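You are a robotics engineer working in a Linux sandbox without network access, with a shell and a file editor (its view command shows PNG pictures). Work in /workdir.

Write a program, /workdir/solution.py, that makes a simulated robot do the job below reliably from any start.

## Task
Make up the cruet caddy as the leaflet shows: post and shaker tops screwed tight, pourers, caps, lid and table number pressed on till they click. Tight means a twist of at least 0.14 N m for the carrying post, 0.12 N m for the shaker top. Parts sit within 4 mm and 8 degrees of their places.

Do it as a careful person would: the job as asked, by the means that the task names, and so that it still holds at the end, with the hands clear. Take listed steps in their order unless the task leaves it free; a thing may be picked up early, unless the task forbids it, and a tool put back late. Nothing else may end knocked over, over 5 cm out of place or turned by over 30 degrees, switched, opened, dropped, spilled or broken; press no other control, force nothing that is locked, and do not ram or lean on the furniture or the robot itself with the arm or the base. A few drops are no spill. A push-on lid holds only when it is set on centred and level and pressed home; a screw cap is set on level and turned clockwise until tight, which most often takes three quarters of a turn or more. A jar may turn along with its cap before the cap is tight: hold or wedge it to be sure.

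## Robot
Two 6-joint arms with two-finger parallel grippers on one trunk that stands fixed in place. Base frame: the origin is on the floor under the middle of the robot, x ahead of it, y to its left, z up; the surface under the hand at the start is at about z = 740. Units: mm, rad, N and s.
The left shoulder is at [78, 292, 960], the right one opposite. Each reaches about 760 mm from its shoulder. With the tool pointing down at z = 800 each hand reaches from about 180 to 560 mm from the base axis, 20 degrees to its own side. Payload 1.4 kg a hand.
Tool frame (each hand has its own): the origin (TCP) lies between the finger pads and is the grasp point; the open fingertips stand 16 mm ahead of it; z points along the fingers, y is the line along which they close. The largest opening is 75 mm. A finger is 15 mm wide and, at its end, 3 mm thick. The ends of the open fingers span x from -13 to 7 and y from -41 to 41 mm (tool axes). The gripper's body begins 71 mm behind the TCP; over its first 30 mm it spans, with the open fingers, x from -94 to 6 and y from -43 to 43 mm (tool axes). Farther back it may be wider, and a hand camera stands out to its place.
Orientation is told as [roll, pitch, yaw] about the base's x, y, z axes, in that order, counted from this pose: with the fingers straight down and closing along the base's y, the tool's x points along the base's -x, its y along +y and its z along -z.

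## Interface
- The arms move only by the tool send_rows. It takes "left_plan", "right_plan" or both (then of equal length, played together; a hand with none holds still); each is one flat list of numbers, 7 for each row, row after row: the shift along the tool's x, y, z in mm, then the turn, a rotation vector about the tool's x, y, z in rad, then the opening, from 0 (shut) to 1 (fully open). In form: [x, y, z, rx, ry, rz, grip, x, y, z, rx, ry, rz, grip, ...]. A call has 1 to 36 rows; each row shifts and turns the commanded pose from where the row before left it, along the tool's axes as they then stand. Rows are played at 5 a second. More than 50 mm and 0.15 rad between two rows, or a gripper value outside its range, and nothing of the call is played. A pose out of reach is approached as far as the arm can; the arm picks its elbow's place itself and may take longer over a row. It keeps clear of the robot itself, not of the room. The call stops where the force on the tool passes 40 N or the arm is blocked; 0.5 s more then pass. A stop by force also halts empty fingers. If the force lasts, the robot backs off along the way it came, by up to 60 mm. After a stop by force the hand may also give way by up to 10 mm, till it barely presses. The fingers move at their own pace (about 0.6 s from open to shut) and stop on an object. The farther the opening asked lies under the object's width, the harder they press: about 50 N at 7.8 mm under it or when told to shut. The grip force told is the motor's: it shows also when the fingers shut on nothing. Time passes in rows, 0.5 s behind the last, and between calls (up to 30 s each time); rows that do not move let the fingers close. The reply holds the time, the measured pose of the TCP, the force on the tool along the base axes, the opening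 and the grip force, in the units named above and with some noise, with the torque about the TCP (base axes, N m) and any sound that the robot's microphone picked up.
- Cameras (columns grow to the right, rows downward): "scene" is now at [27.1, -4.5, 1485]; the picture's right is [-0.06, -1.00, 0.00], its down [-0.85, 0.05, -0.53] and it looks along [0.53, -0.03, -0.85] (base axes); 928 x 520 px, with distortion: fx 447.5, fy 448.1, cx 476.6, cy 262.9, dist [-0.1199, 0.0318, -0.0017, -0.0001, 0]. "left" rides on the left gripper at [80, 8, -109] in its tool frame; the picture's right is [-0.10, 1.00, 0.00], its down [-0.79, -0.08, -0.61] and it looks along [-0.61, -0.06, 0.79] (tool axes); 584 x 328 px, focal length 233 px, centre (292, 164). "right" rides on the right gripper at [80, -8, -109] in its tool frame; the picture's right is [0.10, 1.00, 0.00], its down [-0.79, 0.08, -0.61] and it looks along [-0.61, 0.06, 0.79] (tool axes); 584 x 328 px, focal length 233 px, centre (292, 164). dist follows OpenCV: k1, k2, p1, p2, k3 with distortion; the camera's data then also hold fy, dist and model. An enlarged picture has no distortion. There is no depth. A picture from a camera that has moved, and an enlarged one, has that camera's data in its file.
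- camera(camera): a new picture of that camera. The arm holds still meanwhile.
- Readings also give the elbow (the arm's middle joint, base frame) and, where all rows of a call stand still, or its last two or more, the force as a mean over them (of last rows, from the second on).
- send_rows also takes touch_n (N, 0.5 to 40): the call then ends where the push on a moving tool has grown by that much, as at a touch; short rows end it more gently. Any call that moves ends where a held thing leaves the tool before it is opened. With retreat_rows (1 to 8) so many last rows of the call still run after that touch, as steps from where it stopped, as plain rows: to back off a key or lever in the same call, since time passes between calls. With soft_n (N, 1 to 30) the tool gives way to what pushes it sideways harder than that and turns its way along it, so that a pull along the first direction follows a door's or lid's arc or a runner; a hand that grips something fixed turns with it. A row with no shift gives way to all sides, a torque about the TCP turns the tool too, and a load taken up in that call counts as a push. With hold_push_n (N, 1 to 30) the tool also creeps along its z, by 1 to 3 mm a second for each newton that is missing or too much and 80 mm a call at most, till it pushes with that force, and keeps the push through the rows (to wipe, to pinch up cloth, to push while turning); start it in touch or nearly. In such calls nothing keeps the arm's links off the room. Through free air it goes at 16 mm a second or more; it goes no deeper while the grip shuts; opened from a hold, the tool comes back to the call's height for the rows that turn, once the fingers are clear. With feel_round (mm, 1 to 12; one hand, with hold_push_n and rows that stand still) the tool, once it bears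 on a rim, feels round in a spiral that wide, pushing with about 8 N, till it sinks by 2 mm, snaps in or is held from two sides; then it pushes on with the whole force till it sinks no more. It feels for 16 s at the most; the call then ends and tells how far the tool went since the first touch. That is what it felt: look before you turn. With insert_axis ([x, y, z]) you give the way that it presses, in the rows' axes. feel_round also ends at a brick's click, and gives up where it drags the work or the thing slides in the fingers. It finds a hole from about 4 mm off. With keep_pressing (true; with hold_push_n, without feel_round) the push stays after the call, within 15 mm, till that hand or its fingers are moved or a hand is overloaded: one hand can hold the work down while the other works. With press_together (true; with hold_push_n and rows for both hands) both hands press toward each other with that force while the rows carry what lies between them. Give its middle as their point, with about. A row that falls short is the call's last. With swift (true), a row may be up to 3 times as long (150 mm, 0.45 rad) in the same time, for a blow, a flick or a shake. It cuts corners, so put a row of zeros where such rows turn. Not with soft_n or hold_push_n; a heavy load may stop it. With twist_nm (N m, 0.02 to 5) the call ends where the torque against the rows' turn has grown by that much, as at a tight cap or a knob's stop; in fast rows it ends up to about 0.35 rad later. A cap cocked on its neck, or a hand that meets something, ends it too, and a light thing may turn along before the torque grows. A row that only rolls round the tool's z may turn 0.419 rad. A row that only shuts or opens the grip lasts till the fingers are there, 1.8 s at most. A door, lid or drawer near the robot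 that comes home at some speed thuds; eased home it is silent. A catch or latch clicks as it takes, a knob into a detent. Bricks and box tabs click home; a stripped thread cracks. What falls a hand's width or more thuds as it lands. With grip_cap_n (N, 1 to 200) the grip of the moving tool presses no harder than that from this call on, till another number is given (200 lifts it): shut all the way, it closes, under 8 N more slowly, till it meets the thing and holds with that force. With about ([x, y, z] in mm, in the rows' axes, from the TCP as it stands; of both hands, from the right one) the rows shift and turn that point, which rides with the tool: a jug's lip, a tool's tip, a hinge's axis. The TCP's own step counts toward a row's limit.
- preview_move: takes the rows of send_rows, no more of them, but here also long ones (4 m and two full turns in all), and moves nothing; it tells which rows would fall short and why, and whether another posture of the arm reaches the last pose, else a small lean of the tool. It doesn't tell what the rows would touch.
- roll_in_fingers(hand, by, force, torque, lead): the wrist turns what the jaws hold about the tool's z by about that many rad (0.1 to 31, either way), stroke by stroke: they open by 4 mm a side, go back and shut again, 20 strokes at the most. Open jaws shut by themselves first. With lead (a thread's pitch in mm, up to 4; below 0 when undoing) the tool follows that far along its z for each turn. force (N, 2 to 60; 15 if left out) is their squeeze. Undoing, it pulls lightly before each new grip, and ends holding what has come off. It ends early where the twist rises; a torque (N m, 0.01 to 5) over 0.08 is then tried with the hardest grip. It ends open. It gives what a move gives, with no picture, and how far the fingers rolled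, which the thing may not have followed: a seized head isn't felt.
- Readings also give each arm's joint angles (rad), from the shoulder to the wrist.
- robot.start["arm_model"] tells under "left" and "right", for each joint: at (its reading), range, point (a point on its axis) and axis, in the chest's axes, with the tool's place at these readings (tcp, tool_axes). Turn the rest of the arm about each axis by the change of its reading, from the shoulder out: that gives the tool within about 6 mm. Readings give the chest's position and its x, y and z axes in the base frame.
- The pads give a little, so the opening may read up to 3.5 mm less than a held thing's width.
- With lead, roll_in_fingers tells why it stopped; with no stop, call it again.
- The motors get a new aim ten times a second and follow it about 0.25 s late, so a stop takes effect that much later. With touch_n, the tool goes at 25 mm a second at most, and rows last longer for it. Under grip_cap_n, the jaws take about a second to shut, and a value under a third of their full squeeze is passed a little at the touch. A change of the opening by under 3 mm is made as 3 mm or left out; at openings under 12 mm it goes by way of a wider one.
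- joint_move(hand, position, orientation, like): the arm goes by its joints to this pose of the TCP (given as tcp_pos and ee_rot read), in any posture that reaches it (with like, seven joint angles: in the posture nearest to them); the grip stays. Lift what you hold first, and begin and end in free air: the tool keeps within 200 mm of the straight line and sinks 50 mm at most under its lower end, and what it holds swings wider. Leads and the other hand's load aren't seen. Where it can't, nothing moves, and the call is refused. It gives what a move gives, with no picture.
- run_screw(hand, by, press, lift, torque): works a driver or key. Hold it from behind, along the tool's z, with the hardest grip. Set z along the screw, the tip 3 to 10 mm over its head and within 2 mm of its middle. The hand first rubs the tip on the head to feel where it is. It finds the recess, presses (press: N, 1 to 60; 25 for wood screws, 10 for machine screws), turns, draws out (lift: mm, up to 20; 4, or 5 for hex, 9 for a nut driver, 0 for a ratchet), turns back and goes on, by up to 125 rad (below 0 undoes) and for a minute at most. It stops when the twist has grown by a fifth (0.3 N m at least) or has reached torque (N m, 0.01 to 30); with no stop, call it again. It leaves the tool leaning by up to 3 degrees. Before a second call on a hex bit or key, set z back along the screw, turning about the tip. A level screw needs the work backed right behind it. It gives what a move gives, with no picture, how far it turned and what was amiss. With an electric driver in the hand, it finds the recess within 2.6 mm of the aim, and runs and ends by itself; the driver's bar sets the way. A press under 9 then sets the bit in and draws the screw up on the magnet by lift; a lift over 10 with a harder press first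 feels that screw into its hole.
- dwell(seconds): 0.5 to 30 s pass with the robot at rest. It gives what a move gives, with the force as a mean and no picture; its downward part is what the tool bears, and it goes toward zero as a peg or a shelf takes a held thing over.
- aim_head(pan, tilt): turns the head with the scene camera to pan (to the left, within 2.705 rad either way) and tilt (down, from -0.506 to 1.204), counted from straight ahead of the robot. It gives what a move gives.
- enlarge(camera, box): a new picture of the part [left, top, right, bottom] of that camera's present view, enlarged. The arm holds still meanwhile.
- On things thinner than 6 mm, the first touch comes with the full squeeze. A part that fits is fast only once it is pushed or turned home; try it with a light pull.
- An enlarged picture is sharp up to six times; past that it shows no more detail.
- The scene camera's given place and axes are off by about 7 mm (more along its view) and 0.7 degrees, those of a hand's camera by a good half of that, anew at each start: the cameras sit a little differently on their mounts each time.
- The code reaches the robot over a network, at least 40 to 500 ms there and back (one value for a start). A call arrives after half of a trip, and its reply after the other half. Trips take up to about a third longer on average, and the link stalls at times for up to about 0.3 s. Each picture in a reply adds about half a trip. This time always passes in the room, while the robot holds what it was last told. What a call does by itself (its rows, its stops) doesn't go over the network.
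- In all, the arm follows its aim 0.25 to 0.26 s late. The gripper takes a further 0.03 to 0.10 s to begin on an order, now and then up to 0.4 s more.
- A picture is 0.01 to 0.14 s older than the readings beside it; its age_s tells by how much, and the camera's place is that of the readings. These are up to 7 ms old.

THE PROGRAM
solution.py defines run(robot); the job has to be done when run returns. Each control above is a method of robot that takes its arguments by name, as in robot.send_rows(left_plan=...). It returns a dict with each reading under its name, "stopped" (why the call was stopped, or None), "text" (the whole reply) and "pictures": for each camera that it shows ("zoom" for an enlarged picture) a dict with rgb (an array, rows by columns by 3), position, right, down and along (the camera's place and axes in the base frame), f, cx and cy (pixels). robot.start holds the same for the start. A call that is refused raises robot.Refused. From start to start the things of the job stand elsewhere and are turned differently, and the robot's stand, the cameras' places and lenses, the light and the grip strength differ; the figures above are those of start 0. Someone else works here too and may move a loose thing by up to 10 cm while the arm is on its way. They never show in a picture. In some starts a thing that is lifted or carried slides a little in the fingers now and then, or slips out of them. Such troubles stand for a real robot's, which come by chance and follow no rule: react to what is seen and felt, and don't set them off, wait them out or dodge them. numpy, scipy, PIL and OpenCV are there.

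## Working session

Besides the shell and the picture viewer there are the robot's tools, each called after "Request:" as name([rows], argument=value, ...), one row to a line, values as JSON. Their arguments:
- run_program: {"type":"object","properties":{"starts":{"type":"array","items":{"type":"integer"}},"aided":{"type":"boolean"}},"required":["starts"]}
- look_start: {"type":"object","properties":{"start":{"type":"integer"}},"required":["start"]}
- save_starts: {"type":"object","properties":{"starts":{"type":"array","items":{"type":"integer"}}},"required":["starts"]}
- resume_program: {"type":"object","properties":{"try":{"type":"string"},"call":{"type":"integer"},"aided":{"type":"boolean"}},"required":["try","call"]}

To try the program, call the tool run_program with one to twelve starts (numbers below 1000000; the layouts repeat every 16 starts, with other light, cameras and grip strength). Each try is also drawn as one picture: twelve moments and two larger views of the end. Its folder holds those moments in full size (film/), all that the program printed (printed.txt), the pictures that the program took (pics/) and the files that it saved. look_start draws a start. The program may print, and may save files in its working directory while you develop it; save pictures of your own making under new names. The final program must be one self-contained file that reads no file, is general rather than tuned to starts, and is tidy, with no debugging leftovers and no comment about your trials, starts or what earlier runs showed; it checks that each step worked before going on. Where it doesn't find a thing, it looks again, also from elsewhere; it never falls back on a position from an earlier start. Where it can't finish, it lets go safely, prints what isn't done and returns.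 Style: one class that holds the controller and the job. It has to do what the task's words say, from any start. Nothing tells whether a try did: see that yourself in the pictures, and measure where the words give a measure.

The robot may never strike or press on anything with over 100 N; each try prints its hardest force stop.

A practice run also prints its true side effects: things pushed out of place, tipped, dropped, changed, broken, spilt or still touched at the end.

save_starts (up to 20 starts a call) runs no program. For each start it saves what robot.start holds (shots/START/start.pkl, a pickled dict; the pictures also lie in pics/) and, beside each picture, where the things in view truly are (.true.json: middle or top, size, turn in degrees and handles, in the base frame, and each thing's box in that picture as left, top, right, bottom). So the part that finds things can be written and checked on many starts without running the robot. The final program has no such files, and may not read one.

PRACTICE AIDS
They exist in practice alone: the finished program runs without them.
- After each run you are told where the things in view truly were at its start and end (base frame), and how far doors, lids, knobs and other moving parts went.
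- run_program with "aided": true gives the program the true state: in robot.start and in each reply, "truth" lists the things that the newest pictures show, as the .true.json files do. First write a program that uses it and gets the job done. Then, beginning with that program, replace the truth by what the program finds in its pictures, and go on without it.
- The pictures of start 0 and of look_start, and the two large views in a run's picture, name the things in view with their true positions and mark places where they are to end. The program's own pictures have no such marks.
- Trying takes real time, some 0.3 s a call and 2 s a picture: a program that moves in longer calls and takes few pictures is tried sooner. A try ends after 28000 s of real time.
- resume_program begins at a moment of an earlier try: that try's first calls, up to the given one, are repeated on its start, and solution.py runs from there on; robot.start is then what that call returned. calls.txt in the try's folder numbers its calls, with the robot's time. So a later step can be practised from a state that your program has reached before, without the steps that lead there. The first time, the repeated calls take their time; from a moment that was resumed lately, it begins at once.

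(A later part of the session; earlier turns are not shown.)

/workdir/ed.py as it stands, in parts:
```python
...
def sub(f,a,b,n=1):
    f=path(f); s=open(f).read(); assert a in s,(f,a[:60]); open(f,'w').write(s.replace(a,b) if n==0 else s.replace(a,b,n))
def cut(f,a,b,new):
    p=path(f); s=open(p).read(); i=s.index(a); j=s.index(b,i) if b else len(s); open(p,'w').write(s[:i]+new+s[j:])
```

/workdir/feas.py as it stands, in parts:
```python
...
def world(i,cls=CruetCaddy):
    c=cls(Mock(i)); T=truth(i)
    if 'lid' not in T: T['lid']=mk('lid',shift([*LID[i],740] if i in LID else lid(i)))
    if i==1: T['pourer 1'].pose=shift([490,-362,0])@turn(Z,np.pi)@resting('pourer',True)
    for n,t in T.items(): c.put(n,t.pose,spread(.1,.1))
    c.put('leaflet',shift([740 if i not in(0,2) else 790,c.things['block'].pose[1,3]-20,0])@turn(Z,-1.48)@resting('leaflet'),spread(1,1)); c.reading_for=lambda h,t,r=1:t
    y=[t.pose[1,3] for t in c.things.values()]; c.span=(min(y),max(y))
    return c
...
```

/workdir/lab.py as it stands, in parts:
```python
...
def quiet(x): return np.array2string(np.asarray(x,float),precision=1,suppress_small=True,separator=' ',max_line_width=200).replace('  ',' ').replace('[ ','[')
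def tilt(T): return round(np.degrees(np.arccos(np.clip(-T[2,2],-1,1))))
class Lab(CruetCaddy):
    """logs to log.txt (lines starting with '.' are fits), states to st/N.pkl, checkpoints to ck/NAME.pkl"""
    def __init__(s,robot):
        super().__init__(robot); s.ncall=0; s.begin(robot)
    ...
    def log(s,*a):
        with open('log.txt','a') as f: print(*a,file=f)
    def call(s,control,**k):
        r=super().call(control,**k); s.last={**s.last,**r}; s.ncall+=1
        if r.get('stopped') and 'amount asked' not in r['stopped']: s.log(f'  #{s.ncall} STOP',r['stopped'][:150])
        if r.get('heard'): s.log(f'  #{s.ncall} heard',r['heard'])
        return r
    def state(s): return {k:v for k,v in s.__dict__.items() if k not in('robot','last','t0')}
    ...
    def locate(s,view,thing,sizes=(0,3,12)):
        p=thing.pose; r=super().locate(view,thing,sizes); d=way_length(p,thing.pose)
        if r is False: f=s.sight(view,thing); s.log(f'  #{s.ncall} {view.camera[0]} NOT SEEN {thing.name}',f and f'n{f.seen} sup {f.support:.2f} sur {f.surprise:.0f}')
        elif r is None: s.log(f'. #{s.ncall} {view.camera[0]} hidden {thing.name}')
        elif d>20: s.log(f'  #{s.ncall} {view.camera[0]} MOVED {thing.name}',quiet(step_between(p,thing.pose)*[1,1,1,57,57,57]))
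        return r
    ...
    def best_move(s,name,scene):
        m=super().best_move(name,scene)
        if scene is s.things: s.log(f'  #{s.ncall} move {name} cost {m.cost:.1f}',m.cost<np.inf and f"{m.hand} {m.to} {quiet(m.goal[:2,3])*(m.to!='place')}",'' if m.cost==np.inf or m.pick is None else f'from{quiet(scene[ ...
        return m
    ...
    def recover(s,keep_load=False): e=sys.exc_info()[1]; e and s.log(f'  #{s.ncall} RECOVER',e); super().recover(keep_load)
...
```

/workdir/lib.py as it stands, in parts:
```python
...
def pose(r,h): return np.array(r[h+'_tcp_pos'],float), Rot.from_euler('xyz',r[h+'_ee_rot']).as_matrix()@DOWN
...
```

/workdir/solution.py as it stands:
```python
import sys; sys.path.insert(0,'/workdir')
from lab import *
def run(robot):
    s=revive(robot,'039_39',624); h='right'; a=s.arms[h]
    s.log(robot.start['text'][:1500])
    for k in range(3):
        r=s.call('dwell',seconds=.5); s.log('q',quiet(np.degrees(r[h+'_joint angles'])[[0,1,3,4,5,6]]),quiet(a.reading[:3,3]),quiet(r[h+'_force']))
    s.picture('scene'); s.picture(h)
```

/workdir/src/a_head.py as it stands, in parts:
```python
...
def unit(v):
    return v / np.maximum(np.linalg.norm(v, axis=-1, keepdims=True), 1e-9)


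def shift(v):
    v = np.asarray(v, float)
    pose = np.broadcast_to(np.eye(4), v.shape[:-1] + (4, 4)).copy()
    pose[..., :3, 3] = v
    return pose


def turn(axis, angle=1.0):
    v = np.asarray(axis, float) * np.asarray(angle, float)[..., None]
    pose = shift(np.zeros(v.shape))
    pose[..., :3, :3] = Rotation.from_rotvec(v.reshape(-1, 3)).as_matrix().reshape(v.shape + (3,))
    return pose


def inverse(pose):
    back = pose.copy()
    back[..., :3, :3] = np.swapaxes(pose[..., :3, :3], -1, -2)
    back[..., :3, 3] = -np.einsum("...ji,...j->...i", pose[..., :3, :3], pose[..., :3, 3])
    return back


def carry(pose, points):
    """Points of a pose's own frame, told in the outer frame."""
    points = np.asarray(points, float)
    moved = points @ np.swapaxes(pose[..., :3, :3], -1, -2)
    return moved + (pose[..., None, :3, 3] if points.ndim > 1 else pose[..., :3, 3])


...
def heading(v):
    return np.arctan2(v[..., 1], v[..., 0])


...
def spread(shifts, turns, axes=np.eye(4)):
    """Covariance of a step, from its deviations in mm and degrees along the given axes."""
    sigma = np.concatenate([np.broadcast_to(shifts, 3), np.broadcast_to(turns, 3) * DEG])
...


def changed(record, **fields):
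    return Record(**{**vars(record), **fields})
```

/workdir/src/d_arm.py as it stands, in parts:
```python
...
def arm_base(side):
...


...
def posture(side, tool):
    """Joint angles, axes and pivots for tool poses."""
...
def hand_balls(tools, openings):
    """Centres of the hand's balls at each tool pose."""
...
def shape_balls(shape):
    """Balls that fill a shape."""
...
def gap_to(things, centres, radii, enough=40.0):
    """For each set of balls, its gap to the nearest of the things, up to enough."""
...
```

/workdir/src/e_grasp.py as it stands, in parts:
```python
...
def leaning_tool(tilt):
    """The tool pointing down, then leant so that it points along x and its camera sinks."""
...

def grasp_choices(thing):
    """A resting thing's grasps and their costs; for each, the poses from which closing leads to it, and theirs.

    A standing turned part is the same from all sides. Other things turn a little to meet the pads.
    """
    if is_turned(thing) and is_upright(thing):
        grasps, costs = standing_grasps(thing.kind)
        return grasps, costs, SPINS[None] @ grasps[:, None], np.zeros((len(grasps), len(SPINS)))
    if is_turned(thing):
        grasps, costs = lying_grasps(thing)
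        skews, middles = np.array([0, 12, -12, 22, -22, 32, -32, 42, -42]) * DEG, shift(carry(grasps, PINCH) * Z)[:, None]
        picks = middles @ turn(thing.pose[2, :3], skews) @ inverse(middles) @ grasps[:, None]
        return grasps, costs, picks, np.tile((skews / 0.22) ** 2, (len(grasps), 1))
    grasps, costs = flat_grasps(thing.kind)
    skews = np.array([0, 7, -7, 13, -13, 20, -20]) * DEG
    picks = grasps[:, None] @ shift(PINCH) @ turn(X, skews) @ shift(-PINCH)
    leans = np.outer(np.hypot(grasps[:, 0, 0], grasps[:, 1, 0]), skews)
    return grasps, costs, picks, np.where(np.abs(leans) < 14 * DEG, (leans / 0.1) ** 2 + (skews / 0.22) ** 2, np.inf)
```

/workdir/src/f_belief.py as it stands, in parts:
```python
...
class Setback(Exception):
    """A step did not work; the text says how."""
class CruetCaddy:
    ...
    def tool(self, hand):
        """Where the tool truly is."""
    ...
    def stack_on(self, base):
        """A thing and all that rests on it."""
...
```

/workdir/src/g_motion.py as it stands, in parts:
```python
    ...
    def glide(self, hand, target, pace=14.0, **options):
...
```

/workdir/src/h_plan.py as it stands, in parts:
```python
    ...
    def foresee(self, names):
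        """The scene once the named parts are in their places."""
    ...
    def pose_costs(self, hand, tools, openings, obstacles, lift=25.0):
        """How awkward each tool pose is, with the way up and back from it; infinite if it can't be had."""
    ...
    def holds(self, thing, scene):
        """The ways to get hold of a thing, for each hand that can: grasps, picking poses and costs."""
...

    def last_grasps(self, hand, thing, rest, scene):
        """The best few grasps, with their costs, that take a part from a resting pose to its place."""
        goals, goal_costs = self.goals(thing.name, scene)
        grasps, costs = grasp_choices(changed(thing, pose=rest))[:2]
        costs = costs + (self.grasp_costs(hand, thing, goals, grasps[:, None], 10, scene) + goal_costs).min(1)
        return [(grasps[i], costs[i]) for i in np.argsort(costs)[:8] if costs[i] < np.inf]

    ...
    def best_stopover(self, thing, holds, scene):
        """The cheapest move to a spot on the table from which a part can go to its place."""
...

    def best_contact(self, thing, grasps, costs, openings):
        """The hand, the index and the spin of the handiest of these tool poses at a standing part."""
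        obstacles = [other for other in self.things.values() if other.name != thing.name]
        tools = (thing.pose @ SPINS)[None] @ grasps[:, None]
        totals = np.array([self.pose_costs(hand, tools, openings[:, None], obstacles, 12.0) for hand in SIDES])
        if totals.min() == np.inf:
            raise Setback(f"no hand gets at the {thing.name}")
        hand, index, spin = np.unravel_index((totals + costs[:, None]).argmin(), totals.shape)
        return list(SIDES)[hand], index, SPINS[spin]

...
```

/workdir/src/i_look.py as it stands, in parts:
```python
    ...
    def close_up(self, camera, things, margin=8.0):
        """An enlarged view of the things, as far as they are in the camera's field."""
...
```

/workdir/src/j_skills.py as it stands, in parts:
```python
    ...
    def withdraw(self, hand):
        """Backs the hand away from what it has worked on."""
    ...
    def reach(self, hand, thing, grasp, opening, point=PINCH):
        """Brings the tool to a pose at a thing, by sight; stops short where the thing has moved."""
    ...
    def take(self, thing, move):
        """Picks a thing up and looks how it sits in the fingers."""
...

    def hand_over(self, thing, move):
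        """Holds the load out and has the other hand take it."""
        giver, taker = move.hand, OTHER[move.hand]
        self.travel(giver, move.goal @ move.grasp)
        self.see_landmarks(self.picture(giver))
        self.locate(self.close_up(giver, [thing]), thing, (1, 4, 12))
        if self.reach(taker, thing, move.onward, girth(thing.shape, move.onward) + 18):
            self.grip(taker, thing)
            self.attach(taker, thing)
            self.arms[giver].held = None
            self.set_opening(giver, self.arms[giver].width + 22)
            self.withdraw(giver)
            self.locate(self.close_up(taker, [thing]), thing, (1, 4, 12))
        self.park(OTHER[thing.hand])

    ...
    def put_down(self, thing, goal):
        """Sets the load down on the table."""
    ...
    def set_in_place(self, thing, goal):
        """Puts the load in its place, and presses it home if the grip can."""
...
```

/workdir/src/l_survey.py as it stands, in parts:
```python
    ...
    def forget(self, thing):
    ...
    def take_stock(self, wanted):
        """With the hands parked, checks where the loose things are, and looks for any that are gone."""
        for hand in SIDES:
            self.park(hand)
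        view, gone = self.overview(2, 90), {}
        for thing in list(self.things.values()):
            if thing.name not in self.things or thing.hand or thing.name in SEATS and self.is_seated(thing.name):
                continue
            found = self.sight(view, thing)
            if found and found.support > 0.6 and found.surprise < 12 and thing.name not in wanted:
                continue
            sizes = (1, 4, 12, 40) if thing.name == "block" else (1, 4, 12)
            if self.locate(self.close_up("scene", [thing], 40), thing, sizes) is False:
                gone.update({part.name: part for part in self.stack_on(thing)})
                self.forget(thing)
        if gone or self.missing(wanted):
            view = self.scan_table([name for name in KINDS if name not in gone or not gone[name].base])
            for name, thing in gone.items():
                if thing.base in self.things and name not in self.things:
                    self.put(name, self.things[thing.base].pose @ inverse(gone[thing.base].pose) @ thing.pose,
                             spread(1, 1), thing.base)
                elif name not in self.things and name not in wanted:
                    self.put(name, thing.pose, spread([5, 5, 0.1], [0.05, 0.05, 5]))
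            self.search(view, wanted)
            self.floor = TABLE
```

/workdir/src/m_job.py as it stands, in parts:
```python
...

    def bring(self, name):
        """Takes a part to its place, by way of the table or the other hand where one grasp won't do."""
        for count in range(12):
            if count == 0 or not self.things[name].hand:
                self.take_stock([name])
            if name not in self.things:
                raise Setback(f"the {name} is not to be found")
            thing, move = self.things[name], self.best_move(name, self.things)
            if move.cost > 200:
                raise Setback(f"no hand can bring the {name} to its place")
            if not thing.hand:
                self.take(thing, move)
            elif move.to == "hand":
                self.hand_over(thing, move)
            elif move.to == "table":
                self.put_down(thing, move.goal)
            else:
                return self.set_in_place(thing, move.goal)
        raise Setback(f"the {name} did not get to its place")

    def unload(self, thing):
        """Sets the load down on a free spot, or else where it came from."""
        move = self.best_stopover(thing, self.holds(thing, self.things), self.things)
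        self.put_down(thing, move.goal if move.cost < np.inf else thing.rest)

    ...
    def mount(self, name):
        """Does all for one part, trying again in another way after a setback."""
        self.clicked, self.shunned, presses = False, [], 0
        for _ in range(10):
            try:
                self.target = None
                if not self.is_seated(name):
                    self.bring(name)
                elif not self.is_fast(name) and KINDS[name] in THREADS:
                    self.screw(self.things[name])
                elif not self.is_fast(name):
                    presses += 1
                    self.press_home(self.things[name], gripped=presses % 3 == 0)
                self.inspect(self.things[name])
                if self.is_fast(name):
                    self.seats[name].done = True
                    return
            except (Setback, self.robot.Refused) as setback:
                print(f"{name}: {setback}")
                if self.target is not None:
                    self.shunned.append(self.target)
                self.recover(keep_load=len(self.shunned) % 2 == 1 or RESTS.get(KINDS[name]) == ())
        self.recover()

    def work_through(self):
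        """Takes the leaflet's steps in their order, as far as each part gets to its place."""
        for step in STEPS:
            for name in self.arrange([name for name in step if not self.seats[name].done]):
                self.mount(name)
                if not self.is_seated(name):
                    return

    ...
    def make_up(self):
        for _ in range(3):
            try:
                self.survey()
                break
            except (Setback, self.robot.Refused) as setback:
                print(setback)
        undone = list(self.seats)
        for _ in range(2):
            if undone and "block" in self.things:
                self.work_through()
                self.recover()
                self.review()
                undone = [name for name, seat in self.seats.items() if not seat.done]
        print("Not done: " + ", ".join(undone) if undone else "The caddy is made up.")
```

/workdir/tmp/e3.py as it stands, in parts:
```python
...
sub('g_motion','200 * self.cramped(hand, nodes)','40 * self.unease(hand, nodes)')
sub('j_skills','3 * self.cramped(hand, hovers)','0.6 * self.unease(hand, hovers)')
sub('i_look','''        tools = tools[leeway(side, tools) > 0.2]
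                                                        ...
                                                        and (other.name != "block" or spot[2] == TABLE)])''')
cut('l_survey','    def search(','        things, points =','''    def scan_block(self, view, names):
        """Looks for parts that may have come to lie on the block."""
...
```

```bash
cd /workdir && cat ed.py mode.sh res.sh tmp/mm.sh lg.sh && cat > tmp/e4.py <<'EOF'
from ed import *
sub('l_survey','''                gone.update({part.name: part for part in self.stack_on(thing)})
                self.forget(thing)
''','''                gone.update({part.name: part for part in self.stack_on(thing)})
                self.forget(thing)
                thing.base = None
''')
EOF
./py tmp/e4.py && bash mode.sh dev && time bash tmp/mm.sh 7 10
```

```text
import glob
def path(f): return '/workdir/'+f if '.' in f else glob.glob(f'/workdir/src/{f}*.py')[0]
def sub(f,a,b,n=1):
    f=path(f); s=open(f).read(); assert a in s,(f,a[:60]); open(f,'w').write(s.replace(a,b) if n==0 else s.replace(a,b,n))
def cut(f,a,b,new):
    p=path(f); s=open(p).read(); i=s.index(a); j=s.index(b,i) if b else len(s); open(p,'w').write(s[:i]+new+s[j:])
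# mode.sh dev|final : what solution.py is
cd /workdir
if [ "$1" = dev ]; then cp dev_solution.py solution.py; else cat src/[a-z]_*.py > solution.py; python3 -m py_compile solution.py; wc -l solution.py; fi
# res.sh RUN_START 'part' 'part,part' : solution.py resumes at that part's checkpoint and mounts the listed parts (all if empty)
cat > /workdir/solution.py <<EOT
import sys; sys.path.insert(0,'/workdir')
from lab import *
def run(robot):
    s=Lab.resume(robot,'$1','$2')
    try:
        if '$3':
            for n in '$3'.split(','): s.mount(n)
            s.recover()
        else: s.make_up()
    finally: s.log(f'END #{s.ncall} clock {s.last["clock"]} real {time.time()-s.t0:.0f}')
EOT
grep "^== $2 " /workdir/runs/${1%_*}_start${1#*_}/log.txt
cd /workdir; sed -i "s#mock_start0'#mock_start0'#" tmp/m.py
run(){ for i in "$@"; do mkdir -p tmp/mk$i; sed "s#tmp/mock_start0#tmp/mk$i#g" tmp/m.py > tmp/mk$i/m.py; ./py tmp/mk$i/m.py $i 2>&1 | uniq | tail -3 | cut -c1-200 > tmp/mk$i/out; done; }
A=(); B=(); k=0; for i in "$@"; do if ((k%2)); then B+=($i); else A+=($i); fi; k=$((k+1)); done
run "${A[@]}" & run "${B[@]}"; wait
for i in "$@"; do cat tmp/mk$i/out | grep -v 'made up'; grep -h 'arc ' tmp/mk$i/log$i.txt | awk '{printf "%s %s/%s; ", $3,$4,$6}'; grep -c 'stop \[.*from' tmp/mk$i/log$i.txt; grep -h RECOVER tmp/mk$i/log$i.txt | grep -v None | cut -d' ' -f5- | uniq | head -3; done
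# lg.sh RUN_START [PART]: log of a try, or of one part
f=$(ls -d /workdir/runs/${1%_*}_start${1#*_})/log.txt
if [ -n "$2" ]; then awk -v p="== $2" 'index($0,"== ")==1{on=(index($0,p)==1)} on' "$f"; else cat "$f"; fi | if [ -n "$FITS" ]; then cat; else grep -v '^\.'; fi | sed 's/^  //' | cut -c1-140
7 1105 1284 105 []
right 200deg/10; right 165deg/48; right 145deg/48; 0
10 1158 1329 80 []
left 130deg/40; left 170deg/48; left 150deg/40; 0
real	1m45.281s
user	3m3.441s
sys	0m0.838s
```

```bash
cd /workdir && bash res.sh 038_39 menu menu,napkins; ls runs; df -h /workdir | tail -1
```

```text
== menu #281 clock 434 real 465
002_start8
003_start8
004_start8
005_start8
006_start8
007_start8
008_start12
008_start5
008_start8
009_start12
009_start8
010_start0
011_start0
012_start3
012_start9
013_start0
014_start0
015_start0
016_start0
016_start21
017_start0
018_start0
019_start0
020_start0
021_start0
022_start0
023_start0
024_start0
025_start0
026_start0
027_start0
028_start0
029_start0
030_start0
031_start0
032_start0
033_start0
034_start0
035_start0
036_start17
036_start18
036_start19
036_start22
036_start23
036_start26
036_start30
036_start37
037_start20
037_start21
038_start33
038_start34
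038_start35
038_start39
038_start42
038_start47
039_start39
040_start39
041_start39
042_start50
042_start53
043_start39
044_start39
045_start39
/dev/vda        252G  6.2G   75G   8% /
```

Request:
resume_program(try="038_start39", call=281, aided=true)

```text
start 39: the program ran to its end; ended at 605 s after 148 calls; force stops 0; side effects: none; picture: runs/046_start39/film.png
truly, at the start (base frame, mm): cruet caddy block middle [465.0, -190.0, 761.0], turned -90.0 degrees; ceramic oil cruet middle [340.0, -141.0, 796.0], turned -4.0 degrees; ceramic vinegar cruet middle [598.0, 36.0, 796.0], turned 100.0 degrees; salt shaker middle [529.0, 188.0, 771.0], turned 113.0 degrees; pepper shaker middle [494.0, 72.0, 771.0], turned -25.0 degrees; toothpick pot middle [600.0, -146.0, 774.0], turned -113.0 degrees; napkin pack middle [315.0, -398.0, 782.0], turned 60.0 degrees; tapas menu middle [583.0, -395.0, 806.0], turned -78.0 degrees; carrying post middle [457.0, -527.0, 818.0], turned -86.0 degrees; table number middle [299.0, -593.0, 752.0], turned 36.0 degrees; steel pourer middle [277.0, -496.0, 751.0], turned 50.0 degrees; pourer cap middle [507.0, -584.0, 747.0], turned -51.0 degrees; steel pourer middle [464.0, -662.0, 751.0], turned -13.0 degrees; pourer cap middle [611.0, -214.0, 747.0], turned -100.0 degrees; shaker top middle [264.0, -117.0, 749.0], turned -23.0 degrees; shaker top middle [679.0, 50.0, 749.0], turned -13.0 degrees
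truly, at the end (base frame, mm): cruet caddy block middle [465.0, -189.0, 761.0], turned -90.0 degrees; ceramic oil cruet middle [340.0, -141.0, 796.0], turned -4.0 degrees; ceramic vinegar cruet middle [598.0, 36.0, 796.0], turned 100.0 degrees; salt shaker middle [529.0, 188.0, 771.0], turned 113.0 degrees; pepper shaker middle [494.0, 72.0, 771.0], turned -25.0 degrees; toothpick pot middle [600.0, -146.0, 774.0], turned -113.0 degrees; napkin pack middle [528.0, -133.0, 794.0], turned 90.0 degrees; tapas menu middle [524.0, -246.0, 815.0], turned 90.0 degrees; carrying post middle [473.0, -189.0, 844.0], turned -53.0 degrees; table number middle [473.0, -189.0, 919.0], turned 108.0 degrees; steel pourer middle [277.0, -496.0, 751.0], turned 50.0 degrees; pourer cap middle [507.0, -584.0, 747.0], turned -51.0 degrees; steel pourer middle [464.0, -662.0, 751.0], turned -13.0 degrees; pourer cap middle [611.0, -214.0, 747.0], turned -100.0 degrees; shaker top middle [264.0, -117.0, 749.0], turned -23.0 degrees; shaker top middle [679.0, 50.0, 749.0], turned -13.0 degrees
```

```bash
cd /workdir && ./lg.sh 046_39
```

```text
== menu #282 clock 436 real 0
#291 move menu cost 3.7 right place  from[579.7 -389.1] tilt 16 z102
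#298 grip w2.9
#300 move menu cost 1.4 right place  
#320 lowered left 8.4 F[-7.6, 0.3, 4.4] off[2.8 -1. 23.4] 9deg tilt 6
#320 hooked False F[-7.6, 0.3, 4.4] off[2.8 -1. 23.4] 9deg
#330 witness at 287 angle 50
#344 lowered left 0.6 F[-0.2, -0.6, 0.9] off[3. -1. 15.9] 10deg tilt 6
#345 hooked True F[1.5, 0.7, -1.0] off[1.3 0.7 5.8] 0deg
#352 lowered left 1.1 F[-5.8, -0.8, 5.1]  tilt 16
#364 inspected menu off[-0.5 1.5 -2.4] 2deg true-est[0.3 -5.  2.9] tilt 2
== napkins #365 clock 522 real 55
#375 move napkins cost 3.5 right place  from[311.1 -391.6] tilt 15 z64
#382 grip w20.4
#384 move napkins cost 3.6 right place  
#407 lowered left 0.3 F[4.9, 1.8, 0.4] off[5. -1.1 15.3] 11deg tilt 7
#408 hooked True F[7.4, 3.0, -1.2] off[0.1 0.3 11.5] 5deg
#417 lowered left 2.5 F[3.4, 1.5, 10.7]  tilt 16
#427 inspected napkins off[1.1 1.2 0.5] 0deg true-est[2.4 -6.5 -1.2] tilt 0
END #429 clock 605.0 real 110
```

```bash
cd /workdir && rm -rf runs/*/pics; cat feas.py lay.py why.py map.py mock.py tmp/m.py
```

```text
from lay import *
from mock import Mock
LID={2:(749,254),14:(560,210)}
def world(i,cls=CruetCaddy):
    c=cls(Mock(i)); T=truth(i)
    if 'lid' not in T: T['lid']=mk('lid',shift([*LID[i],740] if i in LID else lid(i)))
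    if i==1: T['pourer 1'].pose=shift([490,-362,0])@turn(Z,np.pi)@resting('pourer',True)
    for n,t in T.items(): c.put(n,t.pose,spread(.1,.1))
    c.put('leaflet',shift([740 if i not in(0,2) else 790,c.things['block'].pose[1,3]-20,0])@turn(Z,-1.48)@resting('leaflet'),spread(1,1)); c.reading_for=lambda h,t,r=1:t
    y=[t.pose[1,3] for t in c.things.values()]; c.span=(min(y),max(y))
    return c
if __name__=='__main__':
  for i in map(int,sys.argv[1:]):
    c=world(i); o=[]; t0=time.time(); done=[]
    for n in sum(STEPS,()):
        if n not in c.things: continue
        S=c.foresee(done); m=c.best_move(n,S); done.append(n)
        if m.cost>9:
            t=S[n]; H=c.holds(t,S); 
            o.append(f"{n}:{m.cost:.0f}{getattr(m,'to','-')[0]}(pick {' '.join(f'{h[0]}{v[2][0]:.0f}' for h,v in H.items())})".replace('inf','-'))
    print(i,f'{time.time()-t0:.0f}s',' '.join(o),flush=True)
from dev import *
import json
KIND={'cruet caddy block':'block','ceramic oil cruet':'oil','ceramic vinegar cruet':'vinegar','salt shaker':'salt','pepper shaker':'pepper','toothpick pot':'pot','napkin pack':'napkins','tapas menu':'menu','carrying post':'post','table number':'number','steel pourer':'pourer','pourer cap':'cap','shaker top':'top','toothpick pot lid':'lid'}
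def mk(kind,pose,name=None): return Record(name=name or kind,kind=kind,shape=SHAPES[kind],pose=pose,spread=spread([1,1,0],[0,0,.5]))
def from_truth(TT):
    T={}
    for t in TT:
        if t['name'] not in KIND: continue
        k=KIND[t['name']]; S=SHAPES[k]; c=np.array(t['centre']); R=turn(Z,t['yaw']*DEG)
        if t['tilt']>45: P=shift(c)@R@turn(Y,np.pi/2)@shift(-S.height/2*Z)
        else: P=shift([*c[:2],t['foot_top_z'][0]])@R
        n=k if k not in('pourer','cap','top') else k+(' 1' if k+' 1' not in T else ' 2')
        T[n]=mk(k,P,n)
    if 'post' in T: T['stand']=mk('stand',T['post'].pose@shift([-55,0,-4]))
    if 'menu' in T: T['holder']=mk('holder',T['menu'].pose@shift([0,0,-4]))
    return T
def truth(i):
    T={}
    for c in ['scene','left','right']:
        for t in json.load(open(f'/workdir/shots/{i}/pics/000_{c}.true.json'))['things']: T[(t['name'],tuple(t['centre']))]=t
    return from_truth(T.values())
def lid(i):
    p=pickle.load(open(f'/workdir/shots/{i}/start.pkl','rb'))['pictures']['scene']; a=p['rgb'].astype(float)
    m=(a[...,2]>1.8*a[...,0])&(a[...,2]>1.4*a[...,1])&(a[...,2]>70); n,l,st,c=cv2.connectedComponentsWithStats(m.astype(np.uint8)); k=1+st[1:,4].argmax()
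    u=cv2.undistortPoints(c[k][None,None],np.array([[p['f'],0,p['cx']],[0,p['fy'],p['cy']],[0,0,1]]),p['dist'])[0,0]*p['f']+[p['cx'],p['cy']]
    return on_level(mkview(p),u,756)-16*Z
from feas import *
def why(c,hand,t,poses,G,play,scene,top=4):
    tools=poses@G; op=np.broadcast_to(girth(t.shape,G)+play,tools.shape[:-2]).ravel(); zs=np.broadcast_to(carry(G,PINCH)[...,2],tools.shape[:-2]).ravel()
    T=tools.reshape(-1,4,4); lw=np.minimum(leeway(SIDES[hand],T),leeway(SIDES[hand],shift(25*Z)@T))
    obs=[o for o in scene.values() if o.name!=t.name]
    g=np.min([clearance(SIDES[hand],shift(u*Z)@T@shift(-b*Z),op,obs) for u,b in((0,0),(25,0),(25,40))],0)
    sc=np.minimum(lw*100-1,g-1.5)
    for i in np.argsort(-sc)[:top]:
        who=min(obs,key=lambda o:min(gap_to([o],*arm_balls(SIDES[hand],(shift(u*Z)@T[i]@shift(-b*Z))[None],op[i]))[0] for u,b in((0,0),(25,0),(25,40)))).name
        P=posture(SIDES[hand],T[i]); print(' ',hand,np.unravel_index(i,tools.shape[:-2]),f'z{zs[i]:.0f} lw {lw[i]*100:.1f} gap {g[i]:.1f} {who} tilt {np.degrees(np.arccos(-T[i,2,2])):.0f} st {P.stretch:.0f}',P.angles)
if __name__=='__main__':
  for i,n,early in((8,'cap 1',1),(6,'pourer 1',0)):
    c=world(i); A=list(sum(STEPS,())); S=c.things if early else c.foresee(A[:A.index(n)]); t=S[n]; print(i,n,early)
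    for h in SIDES: why(c,h,t,t.pose,grasp_choices(t)[2],18,S,3)
  for k in GRIPS:
    if k not in('menu','napkins'):
      G=standing_grasps(k)[0]; L=lying_grasps(mk(k,resting(k,True)))[0]; print(k,len(G),'/',12*len(GRIPS[k]),np.unique(girth(SHAPES[k],G)),len(L),'/',24*len(GRIPS[k]),np.unique(girth(SHAPES[k],L)))
  print(len(flat_grasps('menu')[0]),len(flat_grasps('napkins')[0]))
from feas import *
def draw_map(things,k=.5,title=''):
    im=np.full((int(900*k),int(1400*k),3),255,np.uint8); px=lambda P:(np.c_[700-P[...,1].ravel(),900-P[...,0].ravel()]*k).astype(np.int32)
    for sd in(1,-1): cv2.circle(im,tuple(px(arm_base(sd))[0].tolist()),int(705*k),(200,200,255))
    for n,t in things.items():
        for part in t.shape.skin: cv2.polylines(im,[cv2.convexHull(px(carry(t.pose,part)))],True,(90,90,90))
        c=px(carry(t.pose,t.shape.middle))[0]; cv2.putText(im,n[:4]+n[-1]*(' ' in n),(int(c[0])+6,int(c[1])-6),0,.38,(0,0,200))
        if n=='block': cv2.circle(im,tuple(px(carry(t.pose,np.array([57.6,61,0.])))[0].tolist()),4,(255,0,0),-1)
        if t.kind in('cap','pourer'): cv2.line(im,*[tuple(p) for p in px(carry(t.pose,np.array([[0,0,0],[0,0,60.]]))).tolist()],(0,160,0))
    cv2.putText(im,title,(5,20),0,.7,(0,0,0)); return im[:int(760*k)]
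if __name__=='__main__': grid([draw_map(world(int(i)).things,.6,i) for i in sys.argv[1:]],2)
"""kinematic stand-in for the robot: blank pictures, checks row limits. python3 mock.py START runs solution.py"""
from dev import *
import os,runpy
class Mock:
    class Refused(Exception): pass
    def __init__(s,i):
        s.start=pickle.load(open(f'/workdir/shots/{i}/start.pkl','rb')); s.T={h:read_tool(s.start,h) for h in SIDES}; s.w={h:75. for h in SIDES}; s.t=0; s.n=0
        s.M={h:inverse(s.T[h])@camera_pose(s.start['pictures'][h]) for h in SIDES}; s.scene=camera_pose(s.start['pictures']['scene'])
    def reply(s):
        r=dict(stopped=None,text='',clock=s.t); s.n+=1
        for h in SIDES:
            r.update({h+'_tcp_pos':s.T[h][:3,3].tolist(),h+'_ee_rot':Rotation.from_matrix((s.T[h]@DOWN)[:3,:3]).as_euler('xyz').tolist(),h+'_width':s.w[h],h+'_force':[0,0,0],h+'_mean force':[0,0,0],h+'_torque':[0,0,0],h+'_grip_force':0})
        return r
    def send_rows(s,left_plan=None,right_plan=None,**k):
        for h,p in(('left',left_plan),('right',right_plan)):
            if p is None: continue
            assert all(type(x) is float for x in p); p=np.reshape(p,(-1,7)); assert 1<=len(p)<=36; s.t+=.2*len(p)+.5
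            for r in p:
                assert np.linalg.norm(r[:3])<=50 and np.linalg.norm(r[3:6])<=.15 and 0<=r[6]<=1,r
                s.T[h]=s.T[h]@nudged(np.eye(4),r[:6]); s.w[h]=75*r[6]
                if leeway(SIDES[h],s.T[h])<-.03: s.bad=getattr(s,'bad',{}); s.bad.setdefault(s.n,posture(SIDES[h],s.T[h]).angles.round(2))
        return s.reply()
    def dwell(s,seconds): return s.reply()
    def aim_head(s,pan,tilt): return s.reply()
    def pic(s,c,box=None):
        p=dict(s.start['pictures'][c]); P=s.scene if c=='scene' else s.T[c]@s.M[c]; H,W=p['rgb'].shape[:2]
        p.update(position=P[:3,3],right=P[:3,0],down=P[:3,1],along=P[:3,2],rgb=p['rgb']*0+128)
        if box:
            assert 0<=box[0]<box[2]<=W and 0<=box[1]<box[3]<=H,box
            z=W/(box[2]-box[0]); p.update(f=p['f']*z,cx=(p['cx']-box[0])*z,cy=(p['cy']-box[1])*z); p.pop('dist',0)
        return p
    def camera(s,camera): return dict(pictures={camera:s.pic(camera)},text='')
    def enlarge(s,camera,box): return dict(pictures={'zoom':s.pic(camera,box)},text='')
if __name__=='__main__':
    i=int(sys.argv[1]); d=f'/workdir/tmp/mock_start{i}'; os.makedirs(d,exist_ok=True); os.chdir(d); os.environ['MOCK']='1'
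    m=Mock(i); t=time.time(); runpy.run_path('/workdir/solution.py')['run'](m); print('mock ok',m.n,m.t,time.time()-t)
import os; os.environ['MOCK']='1'
from lab import *
from feas import world
import mock
os.makedirs('/workdir/tmp/mock_start0',exist_ok=True); os.chdir('/workdir/tmp/mock_start0')
class M(Lab):
    def locate(s,view,thing,sizes=()): s.shows(view,thing); s.unsettle(thing,0); return True
    def mind_load(s,a,t): pass
    def grip(s,h,t): s.set_opening(h,s.width_at(h,t))
    def look_at_fit(s,*a): super().look_at_fit(*a); return 1
    def press(s,*a): 
        s.clicked|=a[2]>10; a=(a[0],a[1],1); super().press(*a)
    def bear(s,h,rest,p,f): return super().bear(h,rest,p,f*0)
    def twist(s,t,arc,f,tq,pace): return super().twist(t,arc,f*0,tq,pace) or s.seats[t.name].turned>(24 if t.kind=='post' else 13)
    def survey(s): pass
    def take_stock(s,w):
        for h in SIDES: s.park(h)
for i in map(int,sys.argv[1:]):
    s=world(i,M); s.reading_for=lambda h,t,r=1:t.copy(); 0
    try: s.make_up()
    finally: print(i,s.ncall,round(s.last['clock']),round(time.time()-s.t0),list(getattr(s.robot,'bad',{}).items())[:4]); os.rename('log.txt',f'log{i}.txt')
```

```bash
cd /workdir && (./py feas.py 0 1 2 3 4 5 6 7 > tmp/f0.txt 2>&1 & ./py feas.py 8 9 10 11 12 13 14 15 > tmp/f1.txt 2>&1; wait; cat tmp/f0.txt tmp/f1.txt)
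```

```text
0 4s pourer 2:14t(pick r5)
1 5s 
2 6s cap 2:13t(pick r5) lid:12p(pick l11)
3 6s napkins:10t(pick l8 r6) pourer 2:11t(pick r1) cap 2:10t(pick l20 r2)
4 4s menu:9p(pick l5 r14) pourer 2:9t(pick r0)
5 7s pourer 2:10t(pick l11 r1) cap 1:16p(pick l15 r11)
6 6s pourer 1:--(pick ) pourer 2:10t(pick r1) pot:9p(pick l5)
7 7s pourer 2:10t(pick r0)
8 5s menu:19h(pick r3) cap 1:--(pick ) cap 2:11t(pick r3)
9 6s pourer 1:11t(pick r1)
10 5s menu:29p(pick l5 r5) napkins:22t(pick l8 r0) pourer 2:12t(pick r3) cap 1:10t(pick r2)
11 7s cap 1:10t(pick r2) cap 2:11t(pick r3)
12 5s cap 2:10t(pick r2)
13 6s pourer 2:23p(pick r18) top 2:24p(pick l21)
14 6s vinegar:9p(pick l0 r10)
15 3s 
```

```bash
cd /workdir && ./py map.py 1 6 8 13 2 10
```

```text
(no output)
```

View /workdir/tmp/a.png

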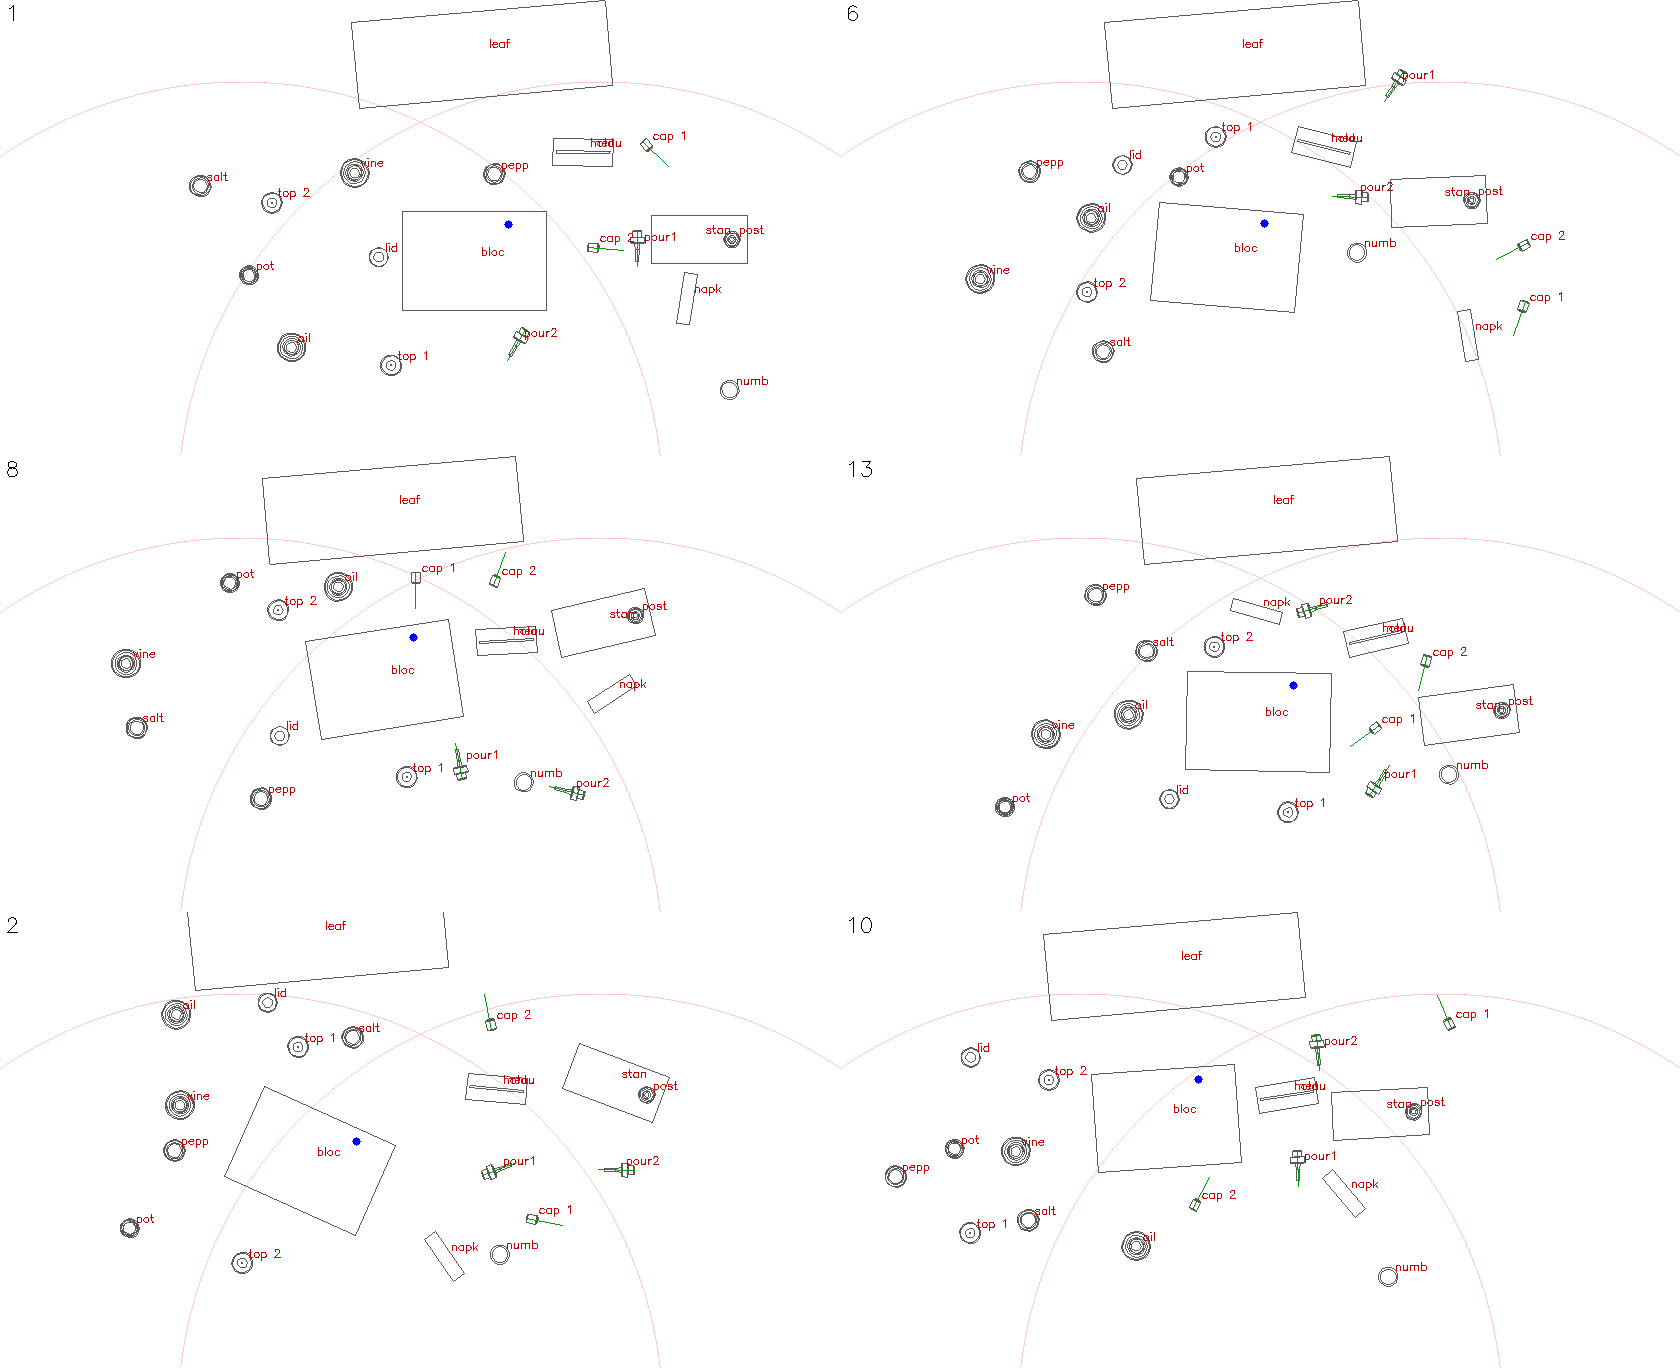

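```bash
cd /workdir && ./py why.py 2>&1 | head -16; ./lg.sh 038_42 | grep -E '^==|move|RECOVER|FAILED|END' | head -70
```

```text
8 cap 1 1
  left (59, 4) z15 lw -13.9 gap -3.4 block tilt 46 st 527 [0.44 1.58 0.24 0.52 1.61 0.04]
  left (61, 0) z16 lw -13.7 gap -14.3 block tilt 50 st 528 [0.51 1.59 0.24 0.5  1.95 0.34]
  left (61, 8) z16 lw -5.9 gap -14.3 block tilt 50 st 520 [ 0.38  1.6   0.24  0.46  1.31 -0.23]
  right (39, 5) z8 lw -4.1 gap -4.6 block tilt 53 st 518 [-0.43  1.62  0.24  0.36  1.68  0.08]
  right (15, 5) z13 lw 0.5 gap -5.4 block tilt 53 st 514 [-0.43  1.52  0.44  0.26  1.67  0.08]
  right (63, 5) z17 lw 4.1 gap -6.0 block tilt 53 st 510 [-0.43  1.46  0.55  0.2   1.67  0.08]
6 pourer 1 0
  left (39, 0) z44 lw -152.2 gap -14.1 number tilt 53 st 666 [0.66 1.6  0.24 0.37 1.64 0.05]
  left (43, 0) z40 lw -152.2 gap -13.5 number tilt 34 st 666 [ 0.66  1.61  0.24  0.7   1.62 -3.07]
  left (39, 2) z44 lw -153.4 gap -28.8 number tilt 53 st 667 [ 0.62  1.6   0.24  0.38  1.44 -0.1 ]
  right (39, 3) z44 lw 7.5 gap 0.9 pourer 2 tilt 53 st 506 [-0.18  1.42  0.63  0.2   1.27 -0.23]
  right (37, 3) z43 lw -2.1 gap 5.3 pourer 2 tilt 50 st 516 [-0.18  1.57  0.3   0.44  1.29 -0.24]
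  right (37, 5) z43 lw 4.1 gap -2.6 stand tilt 50 st 510 [-0.15  1.44  0.55  0.28  1.45 -0.11]
oil 36 / 36 [23.6 48.4] 63 / 72 [23.6 24.6 48.4]
vinegar 36 / 36 [23.6 48.4] 63 / 72 [23.6 24.6 48.4]
```

```bash
cd /workdir && ls runs/038_start42; cat runs/038_start42/printed.txt | tail -5; ./lg.sh 038_42 | head -5;  ./py why.py 2>&1 | wc -l; grep -c . runs/038_start*/log.txt
```

```text
calls.txt
ck
film
film.png
log.txt
printed.txt
solution.py
st
26
runs/038_start33/log.txt:933
runs/038_start34/log.txt:717
runs/038_start35/log.txt:929
runs/038_start39/log.txt:1095
runs/038_start42/log.txt:6
runs/038_start47/log.txt:22
```

```bash
cd /workdir && cp -r src bak/src_e && cat > tmp/e5.py <<'EOF'
from ed import *
sub('e_grasp','''def grasp_choices(thing):''','''def shoving_tools(side, spot):
    """Tool poses in many attitudes, with the shut fingertips just over a spot on the table, and their costs."""
    sways, tilts, rolls = np.array(list(product((-25, -12, 0, 12, 25), (0, 20, 35, 45, 52, 58), range(-90, 91, 30)))).T * DEG
    tools = turn(Z, heading(spot - arm_base(side)) + sways) @ leaning_tool(tilts) @ turn(Z, rolls) @ shift(-13 * Z)
    lowest = (hand_balls(tools, 0.0)[..., 2] - HAND_BALLS[:, 3])[:, HAND_BALLS[:, 2] > 0].min(1)
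    return shift(spot + np.outer(2.5 - lowest, Z)) @ tools, (tilts / 0.7) ** 2


def grasp_choices(thing):''')
sub('h_plan','''    def last_grasps(self''','''    def pick_cost(self, thing, scene):
        return min((costs[0] for _, _, costs in self.holds(thing, scene).values()), default=np.inf)

    def last_grasps(self''')
sub('h_plan','''    def best_contact(self''','''    def best_shove(self, thing):
        """The cheapest push over the table to where a part is easier to pick up."""
        others = [other for other in self.things.values() if other is not thing]
        balls, middle = shape_balls(thing.shape), carry(thing.pose, thing.shape.middle)
        centres, best = carry(thing.pose, balls[:, :3]), Record(cost=np.inf)
        for way, length in product((turn(Z, heading(thing.pose[:3, 2])) @ SPINS[::3])[:, :3, 0], (35, 65, 100)):
            gaps = gap_to(others, centres + np.linspace(0, length + 15, 12)[:, None, None] * way, balls[:, 3])
            if gaps.min() < min(gaps[0] - 1.5, 3):
                continue
            after = 6 + length / 20 + self.pick_cost(changed(thing, pose=shift(length * way) @ thing.pose), self.things)
            behind = np.max((middle - centres) @ way + balls[:, 3]) + 13
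            for hand in SIDES if after < best.cost else ():
                tools, costs = shoving_tools(SIDES[hand], np.array([*(middle - behind * way)[:2], TABLE]))
                along = self.pose_costs(hand, shift(np.outer([0.3, 0.7, 1], (length + 8) * way))[:, None] @ tools, 0.0, others, 0.0)
                costs += after + np.maximum(along.max(0), self.pose_costs(hand, tools, 0.0, self.things.values(), 15.0))
                if costs.min() < best.cost:
                    best = Record(cost=costs.min(), hand=hand, pick=inverse(thing.pose) @ tools[costs.argmin()],
                                  slide=length * way, to="shove")
        return best

    def next_move(self, name):
        """The best move of a part toward its place; one that is hard to pick up may be shoved first."""
        thing = self.things[name]
        picking = self.pick_cost(thing, self.things)
        shove = self.best_shove(thing) if picking > 14 and not thing.base else Record(cost=np.inf)
        return shove if shove.cost < picking else self.best_move(name, self.things)

    def early_move(self, name):
        """The move, if any, that gets a part out of a corner in which the filled caddy would shut it in."""
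        steps = STEPS[:[name in step for step in STEPS].index(True) + 1]
        thing, later = self.things[name], self.foresee([other for step in steps for other in step if other != name])
        if thing.base or self.seats[name].base not in later:
            return None
        picking, worth = self.pick_cost(thing, self.things), self.pick_cost(thing, later) - 9
        if not thing.hand and worth < min(picking, 200):
            return None
        both = {**later, **{other.name + " now": other for other in self.things.values()}}
        shove = self.best_shove(thing) if picking > 14 else Record(cost=np.inf)
        move = shove if shove.cost < picking else self.best_stopover(thing, self.holds(thing, self.things), both)
        return move if move.cost < 200 or thing.hand else None

    def best_contact(self''')
sub('j_skills','''    def hand_over(self''','''    def shove(self, thing, move):
        """Pushes a thing over the table with the shut fingertips."""
        hand = move.hand
        if self.reach(hand, thing, move.pick, 0, FINGERTIP * Z):
            self.handled.add(thing.name)
            self.glide(hand, shift(move.slide + 8 * unit(move.slide)) @ self.tool(hand), 3.0)
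            self.put(thing.name, shift(move.slide) @ thing.pose, spread([8, 8, 0.1], [0.05, 0.05, 20]))
            self.glide(hand, shift(8 * Z - 6 * unit(move.slide)) @ self.tool(hand), 6.0)
            self.withdraw(hand)
            if not self.locate(self.close_up(hand, [thing], 40), thing):
                self.forget(thing)

    def hand_over(self''')
cut('m_job','    def bring(self','    def unload','''    def bring(self, name, plan):
        """Moves a part as the plan says, step by step, till it is in its place or the plan is content."""
        for count in range(12):
            if count == 0 or name not in self.things or not self.things[name].hand:
                self.take_stock([name])
            if name not in self.things:
                raise Setback(f"the {name} is not to be found")
            thing, move = self.things[name], plan(name)
            if move is None:
                return
            if move.cost > 200:
                raise Setback(f"no hand can bring the {name} to its place")
            if move.to == "shove":
                self.shove(thing, move)
            elif not thing.hand:
                self.take(thing, move)
            elif move.to == "hand":
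                self.hand_over(thing, move)
            elif move.to == "table":
                self.put_down(thing, move.goal)
            else:
                return self.set_in_place(thing, move.goal)
        raise Setback(f"the {name} did not get to its place")

''')
sub('m_job','self.bring(name)\n','self.bring(name, self.next_move)\n')
sub('m_job','''    def work_through(self):''','''    def clear_corners(self):
        """Sets aside those parts that would be out of the hands' reach later."""
        for name, _ in product(self.seats, range(3)):
            try:
                if name in self.things and self.early_move(name):
                    self.bring(name, self.early_move)
            except (Setback, self.robot.Refused) as setback:
                print(f"{name}: {setback}")
                self.recover()

    def work_through(self):''')
sub('m_job','''            if undone and "block" in self.things:
                self.work_through()''','''            if undone and "block" in self.things:
                self.clear_corners()
                self.work_through()''')
sub('lab.py','''    def grip(s,h,t):''','''    def best_shove(s,t):
        m=super().best_shove(t); s.log(f'  #{s.ncall} shove? {t.name} at{quiet(t.pose[:2,3])} cost {m.cost:.1f}',m.cost<np.inf and f'{m.hand} by{quiet(m.slide)} tilt {tilt(t.pose@m.pick)}'); return m
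    def early_move(s,n):
        m=super().early_move(n); m and s.log(f'  #{s.ncall} early {n} {m.to} {m.cost:.1f}',m.to=='table' and quiet(m.goal[:2,3])); return m
    def clear_corners(s):
        if getattr(s,'passed',0) or any(x.done for x in s.seats.values()): return
        if not os.environ.get('MOCK'): s.call('dwell',seconds=.5); pickle.dump(s.state(),open(f'ck/corners.pkl','wb'))
        s.log(f'== corners #{s.ncall}'); super().clear_corners()
    def grip(s,h,t):''')
EOF
./py tmp/e5.py && cat > tmp/t1.py <<'EOF'
from feas import *
from lab import quiet,tilt
for i in map(int,sys.argv[1:]):
    c=world(i); t0=time.time(); o=[]
    if i==1: c.things['pourer 1'].pose=shift([0,-11,0])@c.things['pourer 1'].pose
    for n in c.seats:
        m=c.early_move(n)
        if m: o.append(f"{n}: {m.to} {m.hand} {m.cost:.0f} "+(quiet(m.slide)+f' tilt {tilt(c.things[n].pose@m.pick)} {posture(SIDES[m.hand],c.things[n].pose@m.pick).angles.round(2)} {posture(SIDES[m.hand],c.things[n].pose@m.pick).stretch:.0f}' if m.to=='shove' else quiet(m.goal[:2,3])))
    print(i,f'{time.time()-t0:.0f}s',o,flush=True)
EOF
(./py tmp/t1.py 0 1 2 3 4 5 6 7 > tmp/f0.txt 2>&1 & ./py tmp/t1.py 8 9 10 11 12 13 14 15 > tmp/f1.txt 2>&1; wait; cat tmp/f0.txt tmp/f1.txt)
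```

```text
0 2s []
1 5s ['pourer 1: shove right 13 [65. -0. 0.] tilt 0 [0.07 0.73 1.76 0.65 1.57 1.67] 374']
2 2s []
Traceback (most recent call last):
  File "/workdir/tmp/t1.py", line 7, in <module>
    m=c.early_move(n)
  File "src", line 1663, in early_move
KeyError: 'top 2'
8 3s []
9 2s []
10 2s []
11 2s []
12 2s []
13 4s ['top 2: table left 6 [310. -118.]']
14 3s []
15 2s []
```

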